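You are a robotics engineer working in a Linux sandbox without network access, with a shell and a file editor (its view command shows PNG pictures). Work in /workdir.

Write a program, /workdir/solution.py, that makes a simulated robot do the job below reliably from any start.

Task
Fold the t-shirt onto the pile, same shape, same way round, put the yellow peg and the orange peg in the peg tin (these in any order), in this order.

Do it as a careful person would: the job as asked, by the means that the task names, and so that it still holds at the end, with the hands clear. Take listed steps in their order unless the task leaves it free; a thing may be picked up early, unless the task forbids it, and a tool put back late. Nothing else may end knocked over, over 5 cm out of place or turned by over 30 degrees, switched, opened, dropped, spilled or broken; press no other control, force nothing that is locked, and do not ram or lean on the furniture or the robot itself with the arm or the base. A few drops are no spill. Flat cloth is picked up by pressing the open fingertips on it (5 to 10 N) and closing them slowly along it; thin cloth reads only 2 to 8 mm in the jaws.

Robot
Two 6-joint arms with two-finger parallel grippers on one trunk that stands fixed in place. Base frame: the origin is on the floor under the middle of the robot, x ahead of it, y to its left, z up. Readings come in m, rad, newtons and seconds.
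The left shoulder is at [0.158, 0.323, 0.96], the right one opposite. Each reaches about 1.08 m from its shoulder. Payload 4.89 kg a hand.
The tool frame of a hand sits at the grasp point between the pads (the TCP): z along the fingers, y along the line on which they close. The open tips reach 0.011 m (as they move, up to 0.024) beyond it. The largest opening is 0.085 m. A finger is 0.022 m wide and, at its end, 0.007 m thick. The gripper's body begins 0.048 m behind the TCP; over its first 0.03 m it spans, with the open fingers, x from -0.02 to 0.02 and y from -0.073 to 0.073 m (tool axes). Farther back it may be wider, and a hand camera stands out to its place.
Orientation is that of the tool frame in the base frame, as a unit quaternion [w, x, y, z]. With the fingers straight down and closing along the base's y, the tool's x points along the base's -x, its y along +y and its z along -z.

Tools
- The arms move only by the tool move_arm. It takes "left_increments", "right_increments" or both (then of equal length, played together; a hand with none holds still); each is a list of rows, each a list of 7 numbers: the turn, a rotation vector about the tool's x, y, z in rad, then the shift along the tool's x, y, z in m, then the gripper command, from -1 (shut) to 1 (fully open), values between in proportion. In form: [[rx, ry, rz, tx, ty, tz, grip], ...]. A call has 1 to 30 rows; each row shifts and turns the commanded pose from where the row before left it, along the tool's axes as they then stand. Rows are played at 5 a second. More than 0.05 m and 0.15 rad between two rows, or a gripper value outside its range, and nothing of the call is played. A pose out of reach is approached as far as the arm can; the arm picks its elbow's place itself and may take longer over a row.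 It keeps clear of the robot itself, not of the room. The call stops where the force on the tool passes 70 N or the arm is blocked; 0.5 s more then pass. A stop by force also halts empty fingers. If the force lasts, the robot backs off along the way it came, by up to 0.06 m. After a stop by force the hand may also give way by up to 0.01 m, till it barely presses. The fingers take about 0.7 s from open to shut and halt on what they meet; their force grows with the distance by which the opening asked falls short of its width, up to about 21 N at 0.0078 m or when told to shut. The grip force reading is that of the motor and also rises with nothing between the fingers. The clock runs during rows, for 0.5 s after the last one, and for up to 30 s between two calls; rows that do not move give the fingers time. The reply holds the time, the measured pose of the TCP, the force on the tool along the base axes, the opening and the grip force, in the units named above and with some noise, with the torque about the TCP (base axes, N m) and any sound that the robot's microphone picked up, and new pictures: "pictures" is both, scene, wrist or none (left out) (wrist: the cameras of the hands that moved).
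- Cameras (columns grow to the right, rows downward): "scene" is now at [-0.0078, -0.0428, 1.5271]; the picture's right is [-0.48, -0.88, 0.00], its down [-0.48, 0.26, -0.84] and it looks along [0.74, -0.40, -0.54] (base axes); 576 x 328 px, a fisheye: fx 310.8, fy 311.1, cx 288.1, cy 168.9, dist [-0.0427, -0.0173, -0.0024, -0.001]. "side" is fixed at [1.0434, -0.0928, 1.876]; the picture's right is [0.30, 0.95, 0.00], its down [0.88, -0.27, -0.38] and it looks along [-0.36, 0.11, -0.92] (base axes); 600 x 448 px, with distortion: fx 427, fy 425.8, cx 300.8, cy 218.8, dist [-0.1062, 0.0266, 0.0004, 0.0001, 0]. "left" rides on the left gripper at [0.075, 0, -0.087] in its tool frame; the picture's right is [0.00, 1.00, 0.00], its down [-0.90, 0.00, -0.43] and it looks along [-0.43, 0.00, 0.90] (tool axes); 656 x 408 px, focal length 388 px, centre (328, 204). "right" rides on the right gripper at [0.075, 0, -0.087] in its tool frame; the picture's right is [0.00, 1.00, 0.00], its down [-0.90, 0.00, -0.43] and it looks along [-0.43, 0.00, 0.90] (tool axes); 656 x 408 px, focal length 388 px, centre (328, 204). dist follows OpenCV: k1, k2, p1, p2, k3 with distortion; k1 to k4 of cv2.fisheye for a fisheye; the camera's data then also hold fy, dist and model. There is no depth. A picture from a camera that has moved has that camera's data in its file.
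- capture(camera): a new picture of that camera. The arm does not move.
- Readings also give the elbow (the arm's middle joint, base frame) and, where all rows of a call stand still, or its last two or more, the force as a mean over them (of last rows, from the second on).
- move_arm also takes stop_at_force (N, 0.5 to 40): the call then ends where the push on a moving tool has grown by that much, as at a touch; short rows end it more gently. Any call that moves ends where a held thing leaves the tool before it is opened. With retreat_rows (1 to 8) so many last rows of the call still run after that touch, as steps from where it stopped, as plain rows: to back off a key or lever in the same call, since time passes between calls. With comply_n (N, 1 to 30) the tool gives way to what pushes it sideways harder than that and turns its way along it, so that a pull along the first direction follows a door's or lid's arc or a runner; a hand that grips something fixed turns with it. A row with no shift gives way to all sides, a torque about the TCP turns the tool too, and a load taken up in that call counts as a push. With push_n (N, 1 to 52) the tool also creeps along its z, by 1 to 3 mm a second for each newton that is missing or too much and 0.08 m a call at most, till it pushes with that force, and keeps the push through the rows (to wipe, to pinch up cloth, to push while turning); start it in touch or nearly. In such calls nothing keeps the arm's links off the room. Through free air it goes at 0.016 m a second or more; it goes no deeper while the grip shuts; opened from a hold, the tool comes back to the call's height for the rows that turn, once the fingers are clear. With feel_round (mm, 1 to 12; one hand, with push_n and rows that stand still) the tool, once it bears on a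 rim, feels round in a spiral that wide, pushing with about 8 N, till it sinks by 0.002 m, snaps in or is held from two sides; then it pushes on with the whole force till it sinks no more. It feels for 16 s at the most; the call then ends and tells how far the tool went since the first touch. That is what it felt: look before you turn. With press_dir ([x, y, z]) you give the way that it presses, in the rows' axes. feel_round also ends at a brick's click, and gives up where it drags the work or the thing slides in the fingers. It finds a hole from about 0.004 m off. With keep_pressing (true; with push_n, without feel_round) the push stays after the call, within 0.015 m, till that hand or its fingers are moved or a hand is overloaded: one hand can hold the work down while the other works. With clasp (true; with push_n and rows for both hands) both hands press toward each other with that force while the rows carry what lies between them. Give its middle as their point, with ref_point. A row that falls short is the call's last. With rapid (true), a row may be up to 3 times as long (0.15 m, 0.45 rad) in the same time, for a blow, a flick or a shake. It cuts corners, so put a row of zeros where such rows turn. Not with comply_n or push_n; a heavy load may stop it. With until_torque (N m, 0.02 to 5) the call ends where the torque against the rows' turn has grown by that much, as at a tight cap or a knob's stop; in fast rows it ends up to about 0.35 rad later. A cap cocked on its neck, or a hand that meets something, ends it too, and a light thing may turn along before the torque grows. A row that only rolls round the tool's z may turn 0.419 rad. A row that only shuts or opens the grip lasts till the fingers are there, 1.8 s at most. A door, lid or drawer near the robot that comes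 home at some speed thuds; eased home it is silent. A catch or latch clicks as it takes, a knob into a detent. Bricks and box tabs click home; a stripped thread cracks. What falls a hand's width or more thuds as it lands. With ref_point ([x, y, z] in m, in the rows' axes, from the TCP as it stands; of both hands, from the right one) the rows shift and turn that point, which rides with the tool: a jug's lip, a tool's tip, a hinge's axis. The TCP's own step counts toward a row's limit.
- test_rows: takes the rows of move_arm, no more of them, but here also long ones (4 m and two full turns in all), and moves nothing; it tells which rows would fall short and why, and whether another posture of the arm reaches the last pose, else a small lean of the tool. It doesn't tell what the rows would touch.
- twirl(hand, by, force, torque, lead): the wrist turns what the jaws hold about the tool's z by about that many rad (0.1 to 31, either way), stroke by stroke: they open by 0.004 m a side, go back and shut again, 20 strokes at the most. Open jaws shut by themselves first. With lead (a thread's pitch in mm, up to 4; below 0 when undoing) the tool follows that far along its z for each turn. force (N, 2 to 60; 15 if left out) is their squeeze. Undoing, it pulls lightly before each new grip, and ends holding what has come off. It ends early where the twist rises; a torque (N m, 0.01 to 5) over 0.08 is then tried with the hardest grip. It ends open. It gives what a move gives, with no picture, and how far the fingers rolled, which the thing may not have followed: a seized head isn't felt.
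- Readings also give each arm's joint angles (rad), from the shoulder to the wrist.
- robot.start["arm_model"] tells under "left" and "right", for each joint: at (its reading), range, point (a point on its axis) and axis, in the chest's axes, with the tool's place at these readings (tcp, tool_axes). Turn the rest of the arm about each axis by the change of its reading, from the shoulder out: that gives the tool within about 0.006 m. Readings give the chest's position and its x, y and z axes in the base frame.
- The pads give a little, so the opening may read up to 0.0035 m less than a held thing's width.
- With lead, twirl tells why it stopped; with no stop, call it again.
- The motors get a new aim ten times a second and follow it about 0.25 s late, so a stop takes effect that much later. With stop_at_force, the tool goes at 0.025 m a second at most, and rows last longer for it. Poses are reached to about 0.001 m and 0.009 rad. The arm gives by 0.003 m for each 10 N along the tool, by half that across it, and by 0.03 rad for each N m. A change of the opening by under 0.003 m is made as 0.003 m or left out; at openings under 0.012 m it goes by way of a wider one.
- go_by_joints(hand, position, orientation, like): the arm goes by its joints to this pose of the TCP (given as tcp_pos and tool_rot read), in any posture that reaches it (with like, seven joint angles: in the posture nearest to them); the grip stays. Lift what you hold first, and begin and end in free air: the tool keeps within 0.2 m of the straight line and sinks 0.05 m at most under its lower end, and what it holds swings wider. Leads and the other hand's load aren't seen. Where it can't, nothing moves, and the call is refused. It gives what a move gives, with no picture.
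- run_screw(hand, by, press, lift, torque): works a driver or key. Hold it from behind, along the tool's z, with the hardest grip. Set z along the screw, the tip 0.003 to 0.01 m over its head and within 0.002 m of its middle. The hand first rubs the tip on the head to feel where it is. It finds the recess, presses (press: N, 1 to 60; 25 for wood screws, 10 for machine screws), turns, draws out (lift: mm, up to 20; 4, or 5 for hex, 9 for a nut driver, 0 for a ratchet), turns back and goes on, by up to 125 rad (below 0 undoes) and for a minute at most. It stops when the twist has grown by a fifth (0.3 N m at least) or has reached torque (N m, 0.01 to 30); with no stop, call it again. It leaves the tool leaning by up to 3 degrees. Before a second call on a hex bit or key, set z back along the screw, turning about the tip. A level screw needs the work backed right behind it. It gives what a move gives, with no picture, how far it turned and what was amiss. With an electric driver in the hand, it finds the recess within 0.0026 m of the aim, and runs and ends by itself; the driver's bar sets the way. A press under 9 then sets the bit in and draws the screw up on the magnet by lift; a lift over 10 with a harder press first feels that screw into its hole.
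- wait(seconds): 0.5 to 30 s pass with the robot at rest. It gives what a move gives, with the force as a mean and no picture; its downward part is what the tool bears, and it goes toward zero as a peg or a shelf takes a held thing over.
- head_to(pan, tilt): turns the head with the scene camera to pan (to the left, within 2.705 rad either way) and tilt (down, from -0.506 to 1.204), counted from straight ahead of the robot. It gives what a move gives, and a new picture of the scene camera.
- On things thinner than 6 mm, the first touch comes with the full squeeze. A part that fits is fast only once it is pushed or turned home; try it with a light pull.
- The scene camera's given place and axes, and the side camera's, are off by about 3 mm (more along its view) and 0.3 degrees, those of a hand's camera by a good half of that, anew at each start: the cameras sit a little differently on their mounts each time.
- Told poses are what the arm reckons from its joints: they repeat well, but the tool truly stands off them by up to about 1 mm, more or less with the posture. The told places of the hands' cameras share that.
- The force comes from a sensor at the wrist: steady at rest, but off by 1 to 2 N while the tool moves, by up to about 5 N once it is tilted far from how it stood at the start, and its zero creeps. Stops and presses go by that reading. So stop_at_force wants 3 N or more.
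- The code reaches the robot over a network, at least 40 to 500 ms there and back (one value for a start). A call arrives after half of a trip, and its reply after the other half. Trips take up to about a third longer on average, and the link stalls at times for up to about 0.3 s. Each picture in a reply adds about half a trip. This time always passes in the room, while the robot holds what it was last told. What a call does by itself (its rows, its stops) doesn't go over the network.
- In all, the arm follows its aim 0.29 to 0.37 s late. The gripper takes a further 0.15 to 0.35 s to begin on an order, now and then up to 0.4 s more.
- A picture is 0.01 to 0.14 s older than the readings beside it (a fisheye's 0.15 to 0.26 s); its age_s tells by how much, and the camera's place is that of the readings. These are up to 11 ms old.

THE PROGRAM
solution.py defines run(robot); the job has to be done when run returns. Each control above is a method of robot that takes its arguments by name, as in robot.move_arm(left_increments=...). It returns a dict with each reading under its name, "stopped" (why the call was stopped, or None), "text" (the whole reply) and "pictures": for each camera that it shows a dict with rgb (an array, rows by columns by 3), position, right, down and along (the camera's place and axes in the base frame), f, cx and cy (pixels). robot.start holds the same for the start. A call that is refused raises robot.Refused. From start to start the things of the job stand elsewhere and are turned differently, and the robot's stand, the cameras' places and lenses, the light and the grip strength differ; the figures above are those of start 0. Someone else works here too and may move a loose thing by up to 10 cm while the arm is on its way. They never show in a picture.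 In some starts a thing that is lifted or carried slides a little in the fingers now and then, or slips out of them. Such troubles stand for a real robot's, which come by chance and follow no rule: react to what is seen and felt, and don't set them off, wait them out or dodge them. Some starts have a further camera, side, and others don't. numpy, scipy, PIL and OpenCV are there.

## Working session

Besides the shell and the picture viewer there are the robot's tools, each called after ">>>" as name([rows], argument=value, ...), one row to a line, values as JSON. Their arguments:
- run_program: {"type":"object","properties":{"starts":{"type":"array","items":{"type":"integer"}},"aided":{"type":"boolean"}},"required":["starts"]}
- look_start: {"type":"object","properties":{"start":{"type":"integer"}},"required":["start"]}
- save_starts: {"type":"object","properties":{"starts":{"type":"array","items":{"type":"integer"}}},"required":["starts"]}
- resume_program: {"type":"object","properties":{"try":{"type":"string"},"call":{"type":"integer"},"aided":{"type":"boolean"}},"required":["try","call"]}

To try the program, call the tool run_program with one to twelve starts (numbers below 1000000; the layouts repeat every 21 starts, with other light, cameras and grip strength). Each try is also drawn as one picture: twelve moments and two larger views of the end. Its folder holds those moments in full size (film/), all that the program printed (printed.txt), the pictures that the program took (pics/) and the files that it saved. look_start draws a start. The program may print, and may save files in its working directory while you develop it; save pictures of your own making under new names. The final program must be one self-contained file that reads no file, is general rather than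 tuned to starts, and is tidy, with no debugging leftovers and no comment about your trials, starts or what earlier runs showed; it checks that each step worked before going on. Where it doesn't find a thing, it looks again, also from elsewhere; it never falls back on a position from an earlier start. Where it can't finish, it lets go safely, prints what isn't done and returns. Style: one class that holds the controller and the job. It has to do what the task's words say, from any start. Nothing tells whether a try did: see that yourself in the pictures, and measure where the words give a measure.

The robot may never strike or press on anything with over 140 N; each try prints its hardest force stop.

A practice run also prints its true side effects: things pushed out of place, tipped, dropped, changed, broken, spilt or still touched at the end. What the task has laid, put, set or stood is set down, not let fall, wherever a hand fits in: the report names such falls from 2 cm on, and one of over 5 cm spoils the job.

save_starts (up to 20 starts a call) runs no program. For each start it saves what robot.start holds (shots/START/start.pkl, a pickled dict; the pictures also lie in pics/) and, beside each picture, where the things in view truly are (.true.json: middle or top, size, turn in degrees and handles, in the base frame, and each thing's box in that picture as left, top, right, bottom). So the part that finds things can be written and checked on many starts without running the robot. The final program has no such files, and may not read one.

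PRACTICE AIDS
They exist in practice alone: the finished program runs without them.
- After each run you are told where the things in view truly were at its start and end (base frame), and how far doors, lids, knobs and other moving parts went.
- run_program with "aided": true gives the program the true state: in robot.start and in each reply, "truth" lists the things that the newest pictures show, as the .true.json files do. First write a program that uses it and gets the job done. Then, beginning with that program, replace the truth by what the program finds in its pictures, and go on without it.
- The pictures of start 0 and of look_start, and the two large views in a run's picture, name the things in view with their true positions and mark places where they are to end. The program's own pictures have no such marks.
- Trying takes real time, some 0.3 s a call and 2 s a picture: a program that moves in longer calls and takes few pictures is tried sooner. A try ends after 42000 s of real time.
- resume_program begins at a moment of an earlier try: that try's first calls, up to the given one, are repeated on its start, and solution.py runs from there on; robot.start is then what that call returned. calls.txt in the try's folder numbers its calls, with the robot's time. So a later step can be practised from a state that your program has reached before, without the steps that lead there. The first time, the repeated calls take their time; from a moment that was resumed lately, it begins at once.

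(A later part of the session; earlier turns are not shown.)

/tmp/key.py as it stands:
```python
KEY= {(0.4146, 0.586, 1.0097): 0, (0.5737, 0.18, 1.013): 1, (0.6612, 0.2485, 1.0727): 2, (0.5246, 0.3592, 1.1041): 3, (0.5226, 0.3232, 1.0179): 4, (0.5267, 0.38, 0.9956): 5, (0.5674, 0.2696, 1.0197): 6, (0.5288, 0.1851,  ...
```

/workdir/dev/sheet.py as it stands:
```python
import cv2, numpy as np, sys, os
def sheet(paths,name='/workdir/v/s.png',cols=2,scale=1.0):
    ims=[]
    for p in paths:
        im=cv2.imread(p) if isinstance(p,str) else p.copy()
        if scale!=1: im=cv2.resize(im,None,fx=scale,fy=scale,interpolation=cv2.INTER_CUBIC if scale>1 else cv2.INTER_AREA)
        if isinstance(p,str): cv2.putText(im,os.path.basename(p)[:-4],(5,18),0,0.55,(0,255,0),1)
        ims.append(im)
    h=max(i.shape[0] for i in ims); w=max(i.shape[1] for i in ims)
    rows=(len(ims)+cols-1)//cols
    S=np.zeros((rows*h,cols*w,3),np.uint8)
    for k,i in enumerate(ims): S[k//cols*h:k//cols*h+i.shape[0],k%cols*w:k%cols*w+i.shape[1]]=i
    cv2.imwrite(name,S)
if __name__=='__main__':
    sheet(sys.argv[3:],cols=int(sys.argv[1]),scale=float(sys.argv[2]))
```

```bash
cd /workdir; cat src/main.py | sed -n 430,900p
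```

```text
            return thickness[0] < self.opening(hand) < thickness[1]

        self.move(*self.travel({hand: grip._replace(height=grip.height + 0.05)}), {hand: grip})
        self.move({hand: grip._replace(width=0.0), "rows": 3}, {"rows": 2})
        grip, goal = self.aim[hand], goal._replace(width=0.0)
        held = holding()
        if held:
            reply = self.move({hand: grip._replace(height=grip.height + lift)},
                              {hand: goal._replace(height=goal.height + lift), "stride": 0.04},
                              {hand: goal._replace(height=goal.height + min(lift, 0.02))})
            held = not reply["stopped"] and holding()
        if held:
            self.move({hand: goal._replace(height=goal.height - 0.001)}, stop_at_force=4)
        self.move({hand: self.aim[hand]._replace(width=opening), "rows": 2}, {"rows": 2},
                  {hand: self.raised(hand, self.aim[hand]._replace(width=opening), 0.09)})
        return held

    def move_peg(self, name, peg, goal, floor=0.0):
        """Take a peg to a Place; a goal without a yaw keeps the peg's own."""
        hand = self.nearer_hand(peg.at, goal.at)
        grip = self.grip_pose(hand, peg.at, peg.yaw, 0.045, play=35)
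        if grip is None:
            raise RuntimeError(f"the {name} is out of reach")
        skew = abs(self.wrap(grip.yaw - peg.yaw, 0, np.pi))
        grip = grip._replace(height=0.004 + 0.011 * np.sin(abs(grip.lean)), width=0.042 + 0.04 * skew)
        yaw = grip.yaw if goal.yaw is None else self.wrap(goal.yaw, self.heading(hand, goal.at), np.pi)
        down = Pose(goal.at, grip.height + floor, yaw, abs(grip.lean) * self.unit(yaw), 0.0)
        if self.carry(hand, grip, self.in_reach(hand, down), 0.065, (0.009, 0.026), 0.027):
            self.places[name] = goal.at
            return True
        self.places[name] = self.aim[hand].at
        return False

    def slide_tin(self, goal):
        """Hold the tin by its rim and move it, just clear of the table, to a Place."""
        for _ in range(4):
            tin, size = self.tin_place()
            turn = self.wrap(goal.yaw - tin.yaw, 0, np.pi)
            if abs(tin.at - goal.at) < 0.015 and abs(turn) < 10 * DEG:
                return
            hand = self.nearer_hand(tin.at, goal.at)
            options = []
            for wall in range(4):
                way = self.unit(tin.yaw + wall * np.pi / 2)
                rim = way * ((size.imag if wall % 2 else size.real) / 2 - 0.004)
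                yaw = self.wrap(np.angle(way) + np.pi / 2, self.heading(hand, tin.at), np.pi)
                for lean in np.arange(0, 36, 5) * DEG:
                    grip = Pose(tin.at + rim, 0.018, yaw, lean * self.unit(yaw), 0.04)
                    down = Pose(goal.at + rim * self.unit(turn), 0.018, yaw + turn,
                                lean * self.unit(yaw + turn), 0.0)
                    spare = min(self.spare_reach(hand, grip), self.spare_reach(hand, down))
                    options.append((lean + abs(rim) + 100 * max(0.01 - spare, 0), grip, down))
            _, grip, down = min(options, key=lambda option: option[0])
            held = self.carry(hand, grip, down, 0.005, (0.0012, 0.009), 0.04)
            self.places["tin"] = goal.at if held else self.aim[hand].at
        raise RuntimeError("the tin would not go where it should")

    def free_spot(self, start, radius, allowed):
        """The handiest place for a thing of this size among those that the test allows."""
        spots = (np.arange(0, 0.6, 0.01)[:, None] + 1j * np.arange(-1.2, 1.2, 0.01)).ravel()
        spots = spots[self.on_table(spots, radius + 0.015) & allowed(spots)]
        if not len(spots):
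            raise RuntimeError("there is no free place on the table")
        stretch = np.min([np.maximum(abs(spots - self.shoulder(hand)), abs(start - self.shoulder(hand)) - 0.1)
                          for hand in HANDS], axis=0)
        return spots[np.argmin(abs(spots - start) + 6 * np.maximum(stretch - UPRIGHT_REACH, 0))]

    def clear_of_work(self, at):
        """How far places are from the strip of table on which the shirt and the pile will move."""
        return np.maximum(at.real - 0.35, at.imag - self.shirt_line - 0.23)

    def make_room(self):
        """Move the pegs and the tin out of the way, as far as they are in it."""
        self.tin_home, _ = self.tin_place()
        home = parking = self.tin_home.at
        if self.clear_of_work(home) < 0.05:
            parking = self.free_spot(home, 0.07, lambda at: self.clear_of_work(at) > 0.055)
        for name, other in zip(PEGS, PEGS[::-1]):
            def room(at):
                return np.minimum(self.clear_of_work(at) - 0.03, self.distance_to_line(at, home, parking) - 0.125)

            for _ in range(3):
                at = self.places[name]
                if self.clear_of_work(at) > 0.02 and (parking == home or room(at) > -0.015):
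                    break
                peg = self.peg_place(name)
                spot = self.free_spot(peg.at, 0.035, lambda at: (room(at) > 0) & (abs(at - self.places[other]) > 0.1))
                self.move_peg(name, peg, Place(spot, 0.0))
        if parking != home:
            deep = parking.real - 0.35 > parking.imag - self.shirt_line - 0.23
            self.slide_tin(Place(parking, np.pi / 2 if deep else 0.0))

    def lies_in_tin(self, name, tin, size):
        """Whether the last picture shows the whole peg within the tin's walls."""
        grid, view = self.top_view(self.picture, tin.at, 0.15, 0.015, 0.001)
        local = (grid - tin.at) / self.unit(tin.yaw)
        peg = self.morph(self.coloured(view, name, -2.5), cv2.MORPH_OPEN, 3)
        inside = local[peg & (abs(local.real) < size.real / 2) & (abs(local.imag) < size.imag / 2)]
        return len(inside) > 250 and self.rectangle(inside)[1].real > 0.055

    def put_pegs_in_tin(self):
        for name, side in zip(PEGS, (1, -1)):
            for _ in range(6):
                tin, size = self.tin_place()
                if self.lies_in_tin(name, tin, size):
                    break
                peg = self.peg_place(name)
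                hand = self.nearer_hand(peg.at, tin.at)
                if abs(peg.at - self.shoulder(hand)) > UPRIGHT_REACH + 0.07:
                    spot = self.free_spot(peg.at, 0.05, lambda at: np.min(
                        [abs(at - self.places[thing]) - (0.22 if thing in ("shirt", "pile") else 0.13)
                         for thing in OUTLINES if thing != name], axis=0) > 0)
                    self.move_peg(name, peg, Place(spot, None))
                    continue
                goal = tin.at + side * (0.018 + 0.014j) * self.unit(self.wrap(tin.yaw, self.tin_home.yaw, np.pi))
                self.move_peg(name, peg, Place(goal, tin.yaw), floor=0.004)
            else:
                raise RuntimeError(f"the {name} is not in the tin")

    # ------------------------------------------------------------------ the pile

    def measure_pile(self):
        """Find the pile's size, its height and the end at which its collar lies."""
        points = self.inspect("pile")
        (at, yaw), self.pile_size = self.rectangle(points)
        local = (points - at) / self.unit(yaw)
        middle = local.real[abs(local.imag) < 0.02]
        notch_ahead = self.pile_size.real / 2 - middle.max() > self.pile_size.real / 2 + middle.min()
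        self.pile = self.pile_home = Place(at, self.wrap(yaw + (0 if notch_ahead else np.pi)))
        self.pile_height = self.touch("right", at - 0.04 * self.unit(self.pile.yaw), 0.04)

    def see_pile(self, loaded):
        """Where the pile is now, with or without the shirt on it."""
        if loaded:
            self.places["shirt"] = self.pile.at
            at, yaw = self.packet_place()
            yaw = self.wrap(yaw - self.packet_offset.yaw, self.pile.yaw, np.pi / 2)
            at -= self.packet_offset.at * self.unit(yaw)
        else:
            self.places["pile"] = self.pile.at
            (at, yaw), _ = self.rectangle(self.inspect("pile"))
            yaw = self.wrap(yaw, self.pile.yaw, np.pi)
        self.pile = Place(at, yaw)
        self.places["pile"] = at

    def push_contact(self, start, goal):
        """For pushes along arcs between Places: the way to push in the pile's frame, the point
        of its side to push on, and how hard such a push is to keep steady (above 1: too hard)."""
        turn = goal.yaw - start.yaw
        way = (goal.at - start.at) * self.unit(-start.yaw - turn / 2) / np.sinc(turn / 2 / np.pi)
        feet = 0.42 * (CORNERS.real * self.pile_size.real + 1j * CORNERS.imag * self.pile_size.imag)
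        friction = self.unit(np.angle(way[..., None] + 1j * turn[..., None] * feet))
        moment = (np.conj(feet) * friction).imag.sum(-1)
        quarter = np.round(np.angle(friction.sum(-1)) / (np.pi / 2))
        normal = self.unit(quarter * np.pi / 2)
        force = friction.sum(-1) / normal + 1e-6
        depth = np.where(quarter % 2, self.pile_size.imag, self.pile_size.real) / 2
        span = (self.pile_size.real + self.pile_size.imag) / 2 - depth
        offset = -(moment + depth * force.imag) / force.real
        difficulty = np.maximum(abs(np.angle(force)) / (24 * DEG), abs(offset) / (span - 0.04))
        return normal, (1j * np.clip(offset, 0.05 - span, span - 0.05) - depth) * normal, difficulty

    def along_arc(self, start, goal, part):
        turn = goal.yaw - start.yaw
        bend = self.unit((part - 1) * turn / 2) * np.sinc(part * turn / 2 / np.pi) / np.sinc(turn / 2 / np.pi)
        return Place(start.at + (goal.at - start.at) * part * bend, start.yaw + part * turn)

    def push_cost(self, start, goal, loaded, left_limit):
        normal, contact, difficulty = self.push_contact(start, goal)
        cost = 1 + abs(goal.at - start.at) + difficulty ** 2 + 50 * np.maximum(difficulty - 1, 0)
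        for part in (0.0, 0.33, 0.67, 1.0):
            at, yaw = self.along_arc(start, goal, part)
            tip, way = at + (contact - 0.03 * normal) * self.unit(yaw), normal * self.unit(yaw)
            stretch = np.min([abs(tip - 0.266 * np.sin(lean * DEG) * way - self.shoulder("right"))
                              for lean in ((15, 30) if loaded else (-25, 0, 30))], axis=0)
            cost = cost + 100 * np.maximum(stretch - UPRIGHT_REACH, 0)
            if part:
                width = (abs(np.sin(yaw)) * self.pile_size.real + abs(np.cos(yaw)) * self.pile_size.imag) / 2
                cost = cost + 100 * np.maximum(np.max([0.075 - at.real, at.real - 0.3, at.imag + width - left_limit,
                                                       self.table_ends[0] + 0.14 - at.imag], axis=0), 0)
        return cost

    def next_push(self, goal, loaded, left_limit):
        """The end of the first push on the easiest way of up to three pushes to the goal."""
        random = np.random.default_rng(0)
        start = self.pile
        lateral, yaws = (start.at.imag, goal.at.imag), (start.yaw, goal.yaw)
        at = np.r_[start.at, goal.at, random.uniform(0.08, 0.28, 350)
                   + 1j * random.uniform(min(lateral) - 0.15, max(lateral) + 0.08, 350)]
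        yaw = np.r_[yaws, random.uniform(min(yaws) - 0.4, max(yaws) + 0.4, 350)]
        cost = self.push_cost(Place(at[:, None], yaw[:, None]), Place(at[None, :], yaw[None, :]), loaded, left_limit)
        np.fill_diagonal(cost, 0)
        to_goal = (cost + cost[:, 1]).min(axis=1)
        best = 1 + np.argmin((cost[0] + to_goal)[1:])
        return Place(at[best], yaw[best])

    def push_pile(self, goal, loaded):
        """Push the lowest garment along an arc with the right hand's open fingers."""
        normal, contact, _ = self.push_contact(Place(*map(np.array, self.pile)), Place(*map(np.array, goal)))
        parts = np.linspace(0, 1, 2 + int((abs(goal.at - self.pile.at) + 0.1 * abs(goal.yaw - self.pile.yaw)) / 0.03))
        track = [self.along_arc(self.pile, goal, part) for part in parts]
        middle = track[len(track) // 2]
        twist = self.wrap(middle.yaw + np.angle(normal), self.heading("right", middle.at), np.pi) - middle.yaw

        def pusher(place, gap, height=0.009):
            way = normal * self.unit(place.yaw)
            poses = [Pose(place.at + contact * self.unit(place.yaw) - (gap + 0.011) * way, height,
                          place.yaw + twist, lean * DEG * way, 0.07) for lean in (25, 15, 30, 5, -5, -15, -25)]
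            return next((pose for pose in poses if self.spare_reach("right", pose) > 0.008),
                        max(poses, key=lambda pose: self.spare_reach("right", pose)))

        self.move(*self.travel({"right": pusher(track[0], 0.025)}, 0.13), {"rows": 1})
        self.move(*({"right": pusher(place, 0.0)} for place in track), {"rows": 1}, {"right": pusher(goal, 0.025)})
        self.pile = goal

    def slide_pile(self, goal, loaded, left_limit):
        for attempt in range(7):
            slack = 1 + 0.4 * max(attempt - 2, 0)
            if abs(self.pile.at - goal.at) < 0.016 * slack and abs(self.pile.yaw - goal.yaw) < 7 * DEG * slack:
                return
            self.push_pile(self.next_push(goal, loaded, left_limit), loaded)
            self.see_pile(loaded)
        raise RuntimeError("the pile would not go where it should")

    def plan_work(self):
        """Choose where the pile will stand, as far right as the left hand can work, and the shirt will lie."""
        lines = np.arange(*self.table_ends, 0.005)
        stretch = np.maximum(*(abs(corner + 1j * lines - self.shoulder("left"))
                               for corner in (0.18 + 0.075j, -0.01 - 0.12j)))
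        line = min(lines[stretch < max(0.985, stretch.min() + 0.02)].min(), self.table_ends[1] - 0.56)
        self.pile_spot = Place(complex(0.11, line), -np.pi / 2)
        self.shirt_line = line + 0.32

    # ------------------------------------------------------------------ the shirt

    def holds_cloth(self, hand):
        return self.opening(hand) > 0.0012

    def pinch(self, grips, floor=0.0):
        """Press the open fingertips on the cloth and close them, till both hands hold some."""
        middle = np.mean([pose.at for pose in grips.values()])
        grips = {hand: self.level_in_reach(hand, pose._replace(height=floor + 0.05)) for hand, pose in grips.items()}

        def at(height, closed=False):
            return {hand: pose._replace(height=floor + height + 0.011 * np.sin(abs(pose.lean)),
                                        width=0.0 if closed else pose.width) for hand, pose in grips.items()}

        approach = self.travel(at(0.05), floor + 0.1)
        for depth in (0.0005, 0.0015, 0.0025):
            self.move(*approach, at(0.008), {**at(-depth), "rows": 2}, {**at(-depth, True), "rows": 4}, {"rows": 3})
            grips = {hand: pose._replace(at=pose.at + 0.008 * self.unit(np.angle(middle - pose.at)))
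                     for hand, pose in grips.items() if not self.holds_cloth(hand)}
            if not grips:
                return
            approach = [at(0.03, True), {**at(0.03), "rows": 2}]
        raise RuntimeError("the fingers got no hold of the shirt")

    def let_go(self, away, opening=0.035):
        """Open the hands and draw them off the cloth, each by its shift."""
        opened = {hand: self.aim[hand]._replace(width=opening, height=self.aim[hand].height + 0.003) for hand in away}
        self.move({**opened, "rows": 2}, {"rows": 1},
                  {hand: self.raised(hand, pose._replace(at=pose.at + away[hand]), pose.height + 0.07)
                   for hand, pose in opened.items()})

    def spread_shirt(self):
        """Lift the heap by the two ends of its longest span and lay it out toward the table's edge."""
        points = self.inspect("shirt")
        way = max(self.unit(np.arange(0, 180, 2) * DEG), key=lambda way: np.ptp((points / way).real))
        along = (points / way).real
        ends = {"left": points[along > along.max() - 0.031].mean(), "right": points[along < along.min() + 0.031].mean()}
        grips = {hand: self.grip_pose(hand, ends[hand], np.angle(way) + twist * DEG, 0.05, play=40)
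                 for hand, twist in (("left", 160), ("right", 70))}
        if None in grips.values():
            raise RuntimeError("the shirt is out of reach")
        self.pinch(grips)
        self.lay_out()

    def lay_out(self):
        """Swing the hanging shirt out over the table and draw it down toward the edge."""
        def hang(depth, height, slope=0.016, stride=0.048):
            poses = {hand: Pose(complex(depth, self.shirt_line + side * 0.13), height - side * slope,
                                -side * 70 * DEG, 40 * DEG * self.unit(-side * 70 * DEG), 0.0)
                     for hand, side in SIDE.items()}
            return {**{hand: self.in_reach(hand, pose) for hand, pose in poses.items()}, "stride": stride}

        far = next((depth for depth in np.arange(0.28, 0.2, -0.01) if abs(hang(depth, 0.43)["right"].lean) < 62 * DEG), 0.2)
        self.move({**{hand: self.raised(hand, self.aim[hand], 0.15) for hand in HANDS}, "stride": 0.08},
                  hang(0.1, 0.4, stride=0.08), hang(far - 0.28, 0.46, stride=0.08), {"rows": 1})
        self.move(hang(far, 0.43, stride=0.14), hang(far - 0.05, 0.26, stride=0.12), hang(0.07, 0.1, 0.008, 0.07),
                  hang(-0.03, 0.03, 0))
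        self.let_go({hand: -0.02 + 0.05j * side for hand, side in SIDE.items()}, 0.04)
        self.places["shirt"] = complex(0.15, self.shirt_line - 0.03)

    def waist(self):
        """The line on which the spread shirt is to be halved: its ends, and the print's offset from its middle."""
        at = self.places["shirt"]
        picture = self.look_at(self.nearer_hand(at), at, 0.42, way=0.0)
        grid, view = self.top_view(picture, at, 0.33, 0.004, 0.0015)
        cloth = self.patches(self.morph(self.coloured(view, "shirt") & (grid.real > -0.04), cv2.MORPH_CLOSE, 7))[0]
        points = grid[cloth]
        prints = self.patches(self.morph(self.coloured(view, "print") & cloth, cv2.MORPH_CLOSE, 5))
        if not prints or prints[0].sum() < 200:
            raise RuntimeError("the shirt does not lie face up")
        lateral = np.median(points.imag[points.real > 0.1]) + np.arange(-0.1, 0.101, 0.01)
        hem = np.array([points.real[abs(points.imag - line) < 0.002].max(initial=0) for line in lateral])
        pairs = np.triu_indices(len(lateral), 5)
        slope = np.median(np.subtract.outer(hem, hem)[pairs] / np.subtract.outer(lateral, lateral)[pairs])
        down = self.unit(-np.arctan(slope))
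        hem_middle = complex(np.median(hem - slope * (lateral - lateral.mean())), lateral.mean())
        middle = hem_middle - 0.19 * down
        local = (points - middle) / down
        ends = {}
        for hand, side in SIDE.items():
            half = min((side * local.imag)[abs(local.real - ahead) < 0.003].max(initial=0) + 0.15 * ahead
                       for ahead in np.arange(0, 0.061, 0.01))
            ends[hand] = middle + 1j * side * (half - 0.022) * down
        return ends, ((grid[prints[0]].mean() - (ends["left"] + ends["right"]) / 2) / down).imag

    def halve_onto_pile(self):
        """Lift the shirt by its waist and lay it on the pile, the hem half under the chest."""
        ends, offset = self.waist()
        span = ends["left"] - ends["right"]
        grips = {hand: Pose(at, 0.0, np.angle(-span), 0j, 0.035) for hand, at in ends.items()}
        grips = {hand: pose._replace(yaw=self.wrap(pose.yaw, -np.pi / 2)) for hand, pose in grips.items()}
        self.pinch(grips)
        collar = self.unit(self.pile.yaw)

        def hold(middle, line, height, lean=0j):
            return {hand: self.in_reach(hand, Pose(middle + side * (abs(span) / 2 + 0.001) * self.unit(line), height,
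                                                   self.wrap(line - np.pi, -np.pi / 4), lean, 0.0))
                    for hand, side in SIDE.items()}

        def over_pile(ahead, height, lean):
            return hold(self.pile.at + (ahead + 1j * offset) * collar, self.pile.yaw - np.pi / 2,
                        self.pile_height + height, lean * DEG * collar)

        middle = (ends["left"] + ends["right"]) / 2
        first, last = np.angle(span), self.wrap(self.pile.yaw - np.pi / 2, np.pi)
        self.move(hold(middle, first, 0.12), *(
            hold(middle + (self.pile.at - middle) * max(part - 0.25, 0), first + (last - first) * (part - 0.25), 0.31)
            for part in (0.25, 0.5, 0.75, 1.0)), over_pile(0.1, 0.265, 0), {"rows": 2})
        self.move(over_pile(0.12, 0.215, 5), over_pile(0.0, 0.1, 20), over_pile(-0.095, 0.02, 30))
        self.let_go({hand: -0.04 * collar for hand in HANDS})

    def tuck(self, side, inset=0.068):
        """Lift one side of the halved shirt by its fold line and lay it down with its flap underneath."""
        collar = self.unit(self.pile.yaw)
        outward = 1j * side * collar
        spots = {"right": (0.065, 0.15), "left": (-0.075, 0.11)}

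        def hands(inward, part, height, width=0.0):
            return {hand: Pose(self.pile.at + ahead * collar + (inset - inward * lift / 0.15) * outward,
                               self.pile_height + part * lift + height,
                               self.pile.yaw + (np.pi if hand == "right" else 0),
                               SIDE[hand] * (28 if hand == "left" else 8) * DEG * collar, width)
                    for hand, (ahead, lift) in spots.items()}

        def reached(*arguments):
            return {hand: self.level_in_reach(hand, pose) for hand, pose in hands(*arguments).items()}

        self.pinch(hands(0, 0, 0, 0.035), self.pile_height)
        self.move(reached(0.03, 0.5, 0), reached(0.085, 1, 0), {"rows": 2},
                  reached(0.075, 0.7, 0), reached(0.035, 0.25, 0.005), reached(0.005, 0, 0.02))
        self.let_go({hand: 0.03 * outward for hand in HANDS})

    def packet_place(self):
        at = self.pile.at
        picture = self.look_at("right", at, 0.33)
        grid, view = self.top_view(picture, at, 0.25, self.pile_height + 0.005, 0.0015)
        cover = self.coloured(view, "shirt") | self.coloured(view, "pile") & self.on_table(grid, 0.02)
        return self.rectangle(grid[self.patches(self.morph(cover, cv2.MORPH_OPEN, 7))[0]])[0]

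    def fold_shirt(self):
        self.spread_shirt()
        self.see_pile(False)
        self.slide_pile(self.pile_spot, False, self.shirt_line - 0.18)
        self.halve_onto_pile()
        self.packet_place()
        for side in (1, -1):
            self.tuck(side)
            at, yaw = self.packet_place()
        self.packet_offset = Place((at - self.pile.at) / self.unit(self.pile.yaw),
                                   self.wrap(yaw - self.pile.yaw, 0, np.pi / 2))
        self.slide_pile(self.pile_home, True, self.shirt_line)

    # ------------------------------------------------------------------ the job

    def do_job(self):
        self.survey()
        self.plan_work()
        self.measure_pile()
        self.make_room()
        self.fold_shirt()
        self.slide_tin(self.tin_home)
        self.put_pegs_in_tin()
        self.rest()


def run(robot):
    LaundryRobot(robot).do_job()
```

View /workdir/runs/009_start0/film.png

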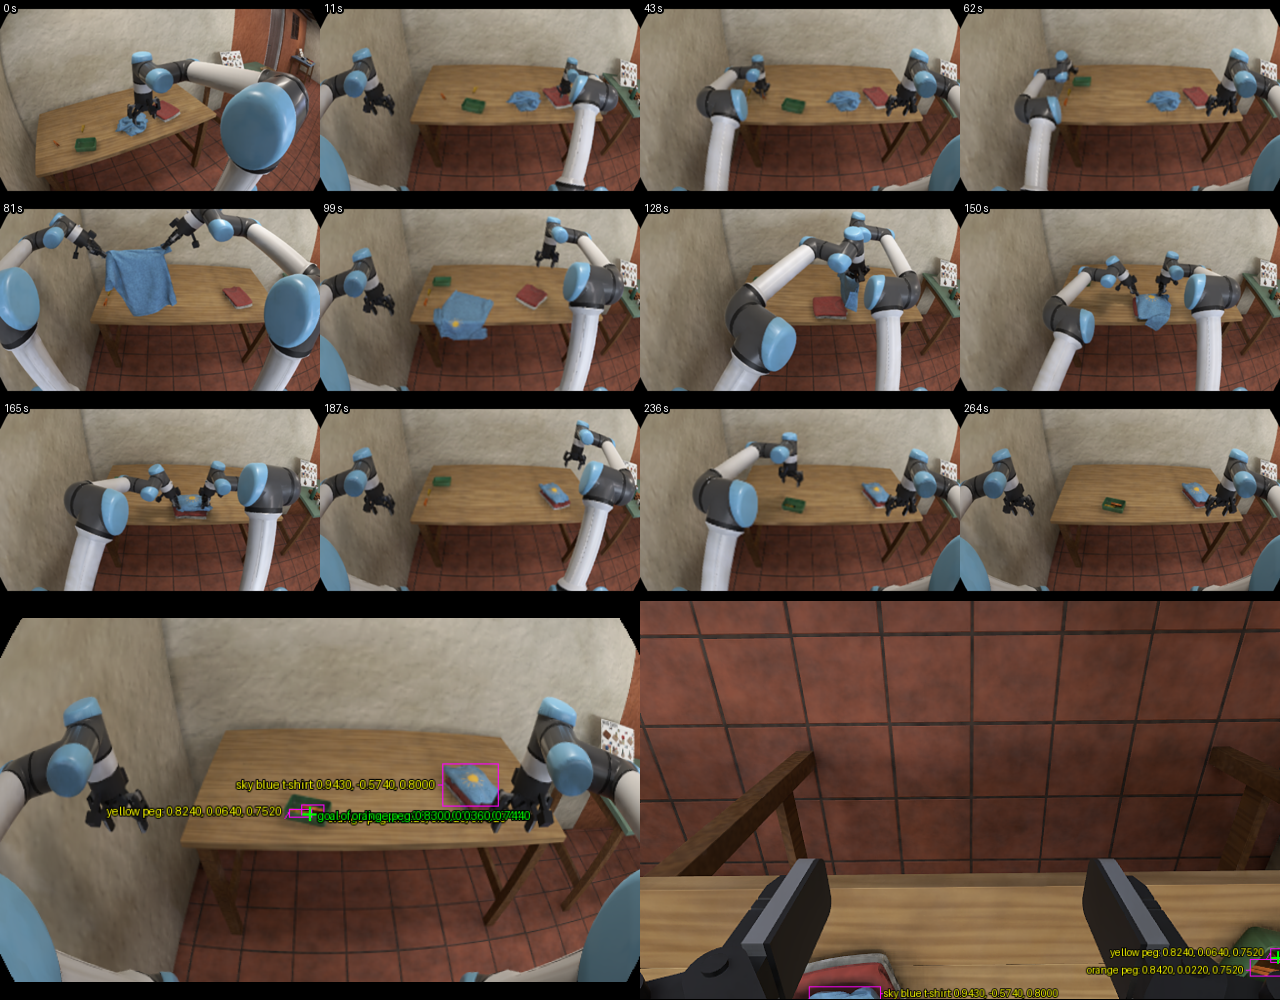

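```bash
cd /workdir; cat dev/r2.py; cat dev/log.py; cat dev/build.sh; ls runs/009_start0 runs/009_start0/pics; cat runs/009_start9/printed.txt | head -50
```

```text
VAR={0:dict(),3:dict(),9:dict(),13:dict(),14:dict(),19:dict(inset=0.06),8:dict(inset=0.06),1:dict(inset=0.075),4:dict(swing=0),11:dict(swing=0),16:dict(swing=0,inset=0.075),20:dict(swing=0,inset=0.06)}
class Try(Dev):
    film=False
    def call(s,control,**k):
        if s.film and control=='move_arm': k['pictures']='scene'
        return super().call(control,**k)
    def move(s,*st,**k):
        r=super().move(*st,**k)
        if r['stopped'] and s.film: s.snap('left','right','side'); raise RuntimeError('stopped')
        return r
    def spread_shirt(s):
        s.V=VAR.get(s.key(),{}); s.log('>> var',s.V,s.pile_spot,s.shirt_line); s.film=True; super().spread_shirt(); s.film=False; s.log('>> spread',s.true('shirt')); s.snap('side')
    def lay_out(self):
        if self.V.get('swing',1): return super().lay_out()
        def hang(depth, height, slope=0.016, stride=0.048):
            poses = {hand: Pose(complex(depth, self.shirt_line + side * 0.13), height - side * slope, -side * 70 * DEG, 40 * DEG * self.unit(-side * 70 * DEG), 0.0) for hand, side in SIDE.items()}
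            return {**{hand: self.in_reach(hand, pose) for hand, pose in poses.items()}, "stride": stride}
        self.move({**{hand: self.raised(hand, self.aim[hand], 0.15) for hand in HANDS}, "stride": 0.08}, hang(0.3, 0.44, stride=0.08), {"rows": 1})
        self.move(hang(0.33, 0.37), hang(0.02, 0.06, 0.008), hang(-0.05, 0.03, 0))
        self.let_go({hand: -0.02 + 0.05j * side for hand, side in SIDE.items()}, 0.04)
        self.places["shirt"] = complex(0.15, self.shirt_line - 0.03)
    def waist(s):
        e,o=super().waist(); s.log('>> waist',e,o,s.true('shirt')); s.film=True; return e,o
    def halve_onto_pile(s): super().halve_onto_pile(); s.log('>> halved',s.true('shirt')); s.snap('side')
    def tuck(s,side): super().tuck(side,s.V.get('inset',0.068)); s.log('>> tucked',s.true('shirt')); s.snap('side')
    def packet_place(s):
        s.film=False; p=super().packet_place(); s.log(f'>> packet {p.at:.3f} {p.yaw/DEG:.0f}',s.true('shirt'),'| pile',s.true('pile')); s.film=not hasattr(s,'packet_offset'); return p
    def slide_pile(s,*a): s.film=False; super().slide_pile(*a)
def run(robot):
    try: Try(robot).do_job()
    except Exception: print(_tb.format_exc())
    print(' '*3000)


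import time as _time, sys as _sys, traceback as _tb
np.set_printoptions(precision=3, suppress=True, linewidth=200)
class Dev(LaundryRobot):
    truth = {}
    def __init__(s, robot):
        s.t0 = _time.time(); s.n = 0; super().__init__(robot); s.note(robot.start)
    def log(s, *a): print(f"[{s.n} {s.readings['time_s']:.1f}|{_time.time()-s.t0:.0f}]", *a, flush=True)
    def note(s, r):
        for t in r.get('truth') or []: s.truth[t['name']] = t
    def true(s, name):
        key = {'tin': 'peg tin', 'shirt': 'sky', 'pile': 'red'}.get(name, name)
        for k, t in s.truth.items():
            if key in k and 'goal' not in k:
                return f"true {s.to_table(t.get('centre', t.get('top'))):.3f} {t.get('yaw', 0) - np.angle(s.inward) / DEG:.0f}" + (
                    ' corners ' + ' '.join(f'{s.to_table(c):.3f}' for c in t['own_corners']) + f" neck {s.to_table(t['neck']):.3f} top {t.get('top_z')}" if 'own_corners' in t else '')
        return ''
    def call(s, control, **k):
        r = super().call(control, **k); s.n += 1; s.note(r)
        f = _sys._getframe(1); names = []
        while f and len(names) < 3:
            if f.f_code.co_name not in ('move', 'call', '<lambda>', '<genexpr>'): names.append(f.f_code.co_name)
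            f = f.f_back
        hs = [h for h in HANDS if h + '_increments' in k]
        s.log(control, '<'.join(names), len(k[hs[0] + '_increments']) if hs else k.get('camera', ''), 'R' if k.get('rapid') else '',
              *[f"{h[0]}: {s.measured_pose(h, s.aim[h].width, 0).at:.3f} z{s.measured_pose(h, s.aim[h].width, 0).height:.3f} F{s.force(h)} o{s.opening(h)}" for h in hs])
        for l in r['text'].split('\n'):
            if not l.startswith(('time_s', 'left_', 'right_', 'chest', 'head pan', 'left joints', 'right joints', 'taken')): print('   !', l[:250])
        return r
    def snap(s, *cams):
        for c in cams:
            try: s.call('capture', camera=c)
            except s.robot.Refused: pass
    def survey(s):
        super().survey(); s.log('>> table', s.origin, np.angle(s.inward) / DEG, np.array(s.table_ends))
        for n, p in s.places.items(): s.log('>> survey', n, f'{p:.3f}', s.true(n))
    def peg_place(s, name):
        p = super().peg_place(name); s.log('>>', name, f'{p.at:.3f} {p.yaw/DEG:.0f}', s.true(name)); return p
    def tin_place(s):
        p, size = super().tin_place(); s.log('>> tin', f'{p.at:.3f} {p.yaw/DEG:.0f} size {size:.3f}', s.true('tin')); return p, size
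    def lies_in_tin(s, *a):
        x = super().lies_in_tin(*a); s.log('>> in tin', a[0], x, s.true(a[0])); return x
    def measure_pile(s):
        super().measure_pile(); s.log('>> pile', f'{s.pile.at:.3f} {s.pile.yaw/DEG:.1f} size {s.pile_size:.3f} h {s.pile_height:.4f}', s.true('pile'))
    def see_pile(s, loaded):
        super().see_pile(loaded); s.log('>> see pile', f'{s.pile.at:.3f} {s.pile.yaw/DEG:.1f}', s.true('pile'))
    def push_pile(s, goal, loaded):
        d = s.push_contact(Place(*map(np.array, s.pile)), Place(*map(np.array, goal)))
        s.log(f'>> push {s.pile.at:.3f} {s.pile.yaw/DEG:.0f} -> {goal.at:.3f} {goal.yaw/DEG:.0f} diff {d[2]:.2f} dir {np.angle(d[0])/DEG:.0f}'); super().push_pile(goal, loaded)
    def move_peg(s, n, p, g, **k):
        x = super().move_peg(n, p, g, **k); s.log(f'>> moved {n} {p.at:.3f} -> {g.at:.3f}', x); return x
    def key(s): return KEY[min(KEY, key=lambda k: np.linalg.norm(np.subtract(k, s.robot.start['left_tcp_pos'])))]
#!/bin/bash
cd /workdir; python - <<'P' > /tmp/key.py
import pickle
print('KEY=',{tuple(pickle.load(open(f'shots/{n}/start.pkl','rb'))['left_tcp_pos']):n for n in range(40)})
P
cat src/main.py dev/log.py /tmp/key.py dev/$1 > solution.py; python -c "import solution; print(len(solution.KEY))"
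runs/009_start0:
calls.txt
film
film.png
pics
printed.txt
solution.py

runs/009_start0/pics:
000_left.json
000_left.png
000_right.json
000_right.png
000_scene.json
000_scene.png
000_side.json
000_side.png
002_scene.json
002_scene.png
003_scene.json
003_scene.png
005_right.json
005_right.png
010_left.json
010_left.png
012_left.json
012_left.png
022_left.json
022_left.png
031_left.json
031_left.png
040_left.json
040_left.png
041_scene.json
041_scene.png
042_right.json
042_right.png
043_scene.json
043_scene.png
044_scene.json
044_scene.png
045_scene.json
045_scene.png
046_scene.json
046_scene.png
047_side.json
047_side.png
049_right.json
049_right.png
055_right.json
055_right.png
060_right.json
060_right.png
062_left.json
062_left.png
063_scene.json
063_scene.png
064_scene.json
064_scene.png
065_scene.json
065_scene.png
066_scene.json
066_scene.png
067_side.json
067_side.png
069_right.json
069_right.png
070_scene.json
070_scene.png
071_scene.json
071_scene.png
072_scene.json
072_scene.png
073_side.json
073_side.png
075_right.json
075_right.png
076_scene.json
076_scene.png
077_scene.json
077_scene.png
078_scene.json
078_scene.png
079_side.json
079_side.png
081_right.json
081_right.png
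086_right.json
086_right.png
091_right.json
091_right.png
095_right.json
095_right.png
097_left.json
097_left.png
106_left.json
106_left.png
108_left.json
108_left.png
110_left.json
110_left.png
118_left.json
118_left.png
121_left.json
121_left.png
123_left.json
123_left.png
131_left.json
131_left.png
[1 2.8|6] move_arm rest<survey<survey 5 R l: 0.460+0.419j z0.300 F[ 0.3 -0.2 -0.1] o0.0853 r: 0.460-0.421j z0.300 F[ 0.1 -0.3  0.2] o0.0853
[2 4.5|10] head_to scene_picture<survey<survey  
[3 6.6|16] head_to scene_picture<survey<survey  
[4 9.4|22] move_arm rest<sightings<inspect 3 R l: -0.449+0.343j z0.300 F[-0.6  0.   0. ] o0.0853 r: 0.141-0.256j z0.300 F[ 0.2  0.1 -0.3] o0.0853
[5 10.7|26] head_to scene_picture<sightings<inspect  
[6 13.5|31] move_arm look_at<sightings<inspect 3 R l: -0.448+0.342j z0.301 F[ 0.1  0.3 -0.3] o0.0853 r: 0.093-0.149j z0.420 F[ 0.1 -0.5 -0.4] o0.0853
[7 13.5|33] capture look_at<sightings<inspect right 
[8 15.6|36] move_arm look_at<sightings<inspect 3 R l: -0.448+0.342j z0.300 F[ 0.  -0.3  0. ] o0.0853 r: 0.109-0.023j z0.419 F[-0.1  0.  -0.2] o0.0853
[9 15.6|38] capture look_at<sightings<inspect right 
[10 17.9|42] move_arm look_at<sightings<inspect 3 R l: -0.448+0.342j z0.300 F[ 0.1 -0.1  0.1] o0.0853 r: 0.129+0.117j z0.420 F[ 0.  -0.3 -0.2] o0.0853
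[11 17.9|44] capture look_at<sightings<inspect right 
[12 20.1|48] move_arm look_at<sightings<inspect 3 R l: -0.447+0.342j z0.300 F[-0.1  0.  -0.2] o0.0853 r: 0.145+0.265j z0.420 F[ 0.  -0.2 -0.2] o0.0853
[13 20.1|50] capture look_at<sightings<inspect right 
[14 22.3|55] move_arm look_at<sightings<inspect 3 R l: -0.447+0.342j z0.300 F[-0.2 -0.1 -0.1] o0.0853 r: 0.148+0.403j z0.421 F[-0.2 -0.6 -0.1] o0.0853
[15 22.3|58] capture look_at<sightings<inspect right 
Traceback (most recent call last):
  File "solution.py", line 913, in run
    try: Try(robot).do_job()
         ~~~~~~~~~~~~~~~~~^^
  File "solution.py", line 818, in do_job
    self.survey()
    ~~~~~~~~~~~^^
  File "solution.py", line 865, in survey
    super().survey(); s.log('>> table', s.origin, np.angle(s.inward) / DEG, np.array(s.table_ends))
    ~~~~~~~~~~~~~~^^
  File "solution.py", line 413, in survey
    self.glance(picture)
    ~~~~~~~~~~~^^^^^^^^^
  File "solution.py", line 402, in glance
    self.inspect(name)
    ~~~~~~~~~~~~^^^^^^
  File "solution.py", line 395, in inspect
    raise RuntimeError(f"the {name} is nowhere to be seen")
RuntimeError: the pile is nowhere to be seen

                                                                                                                                                                                                                                                                                                                                                                                                                                                                                                                                                                                                                                                                                                                                                                                                                                                                                                                                                                                                                                                                                                                                                                                                                                                                                  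                                                                                                                                                                                                                                                                                                                                                                                                                                                                                                                                                                                                                                                                                                                                                                                                                                                                                                                                                                                                                                                                                                                                                                                                                                                                                                                                                                                                                                                                                                                                                                                                                                                                                                                                                                                                                                      
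```

```bash
cd /workdir; P=runs/009_start0/pics; python dev/sheet.py 2 1 $P/062_left.png $P/069_right.png $P/075_right.png $P/081_right.png $P/095_right.png $P/079_side.png
```

```text
(no output)
```

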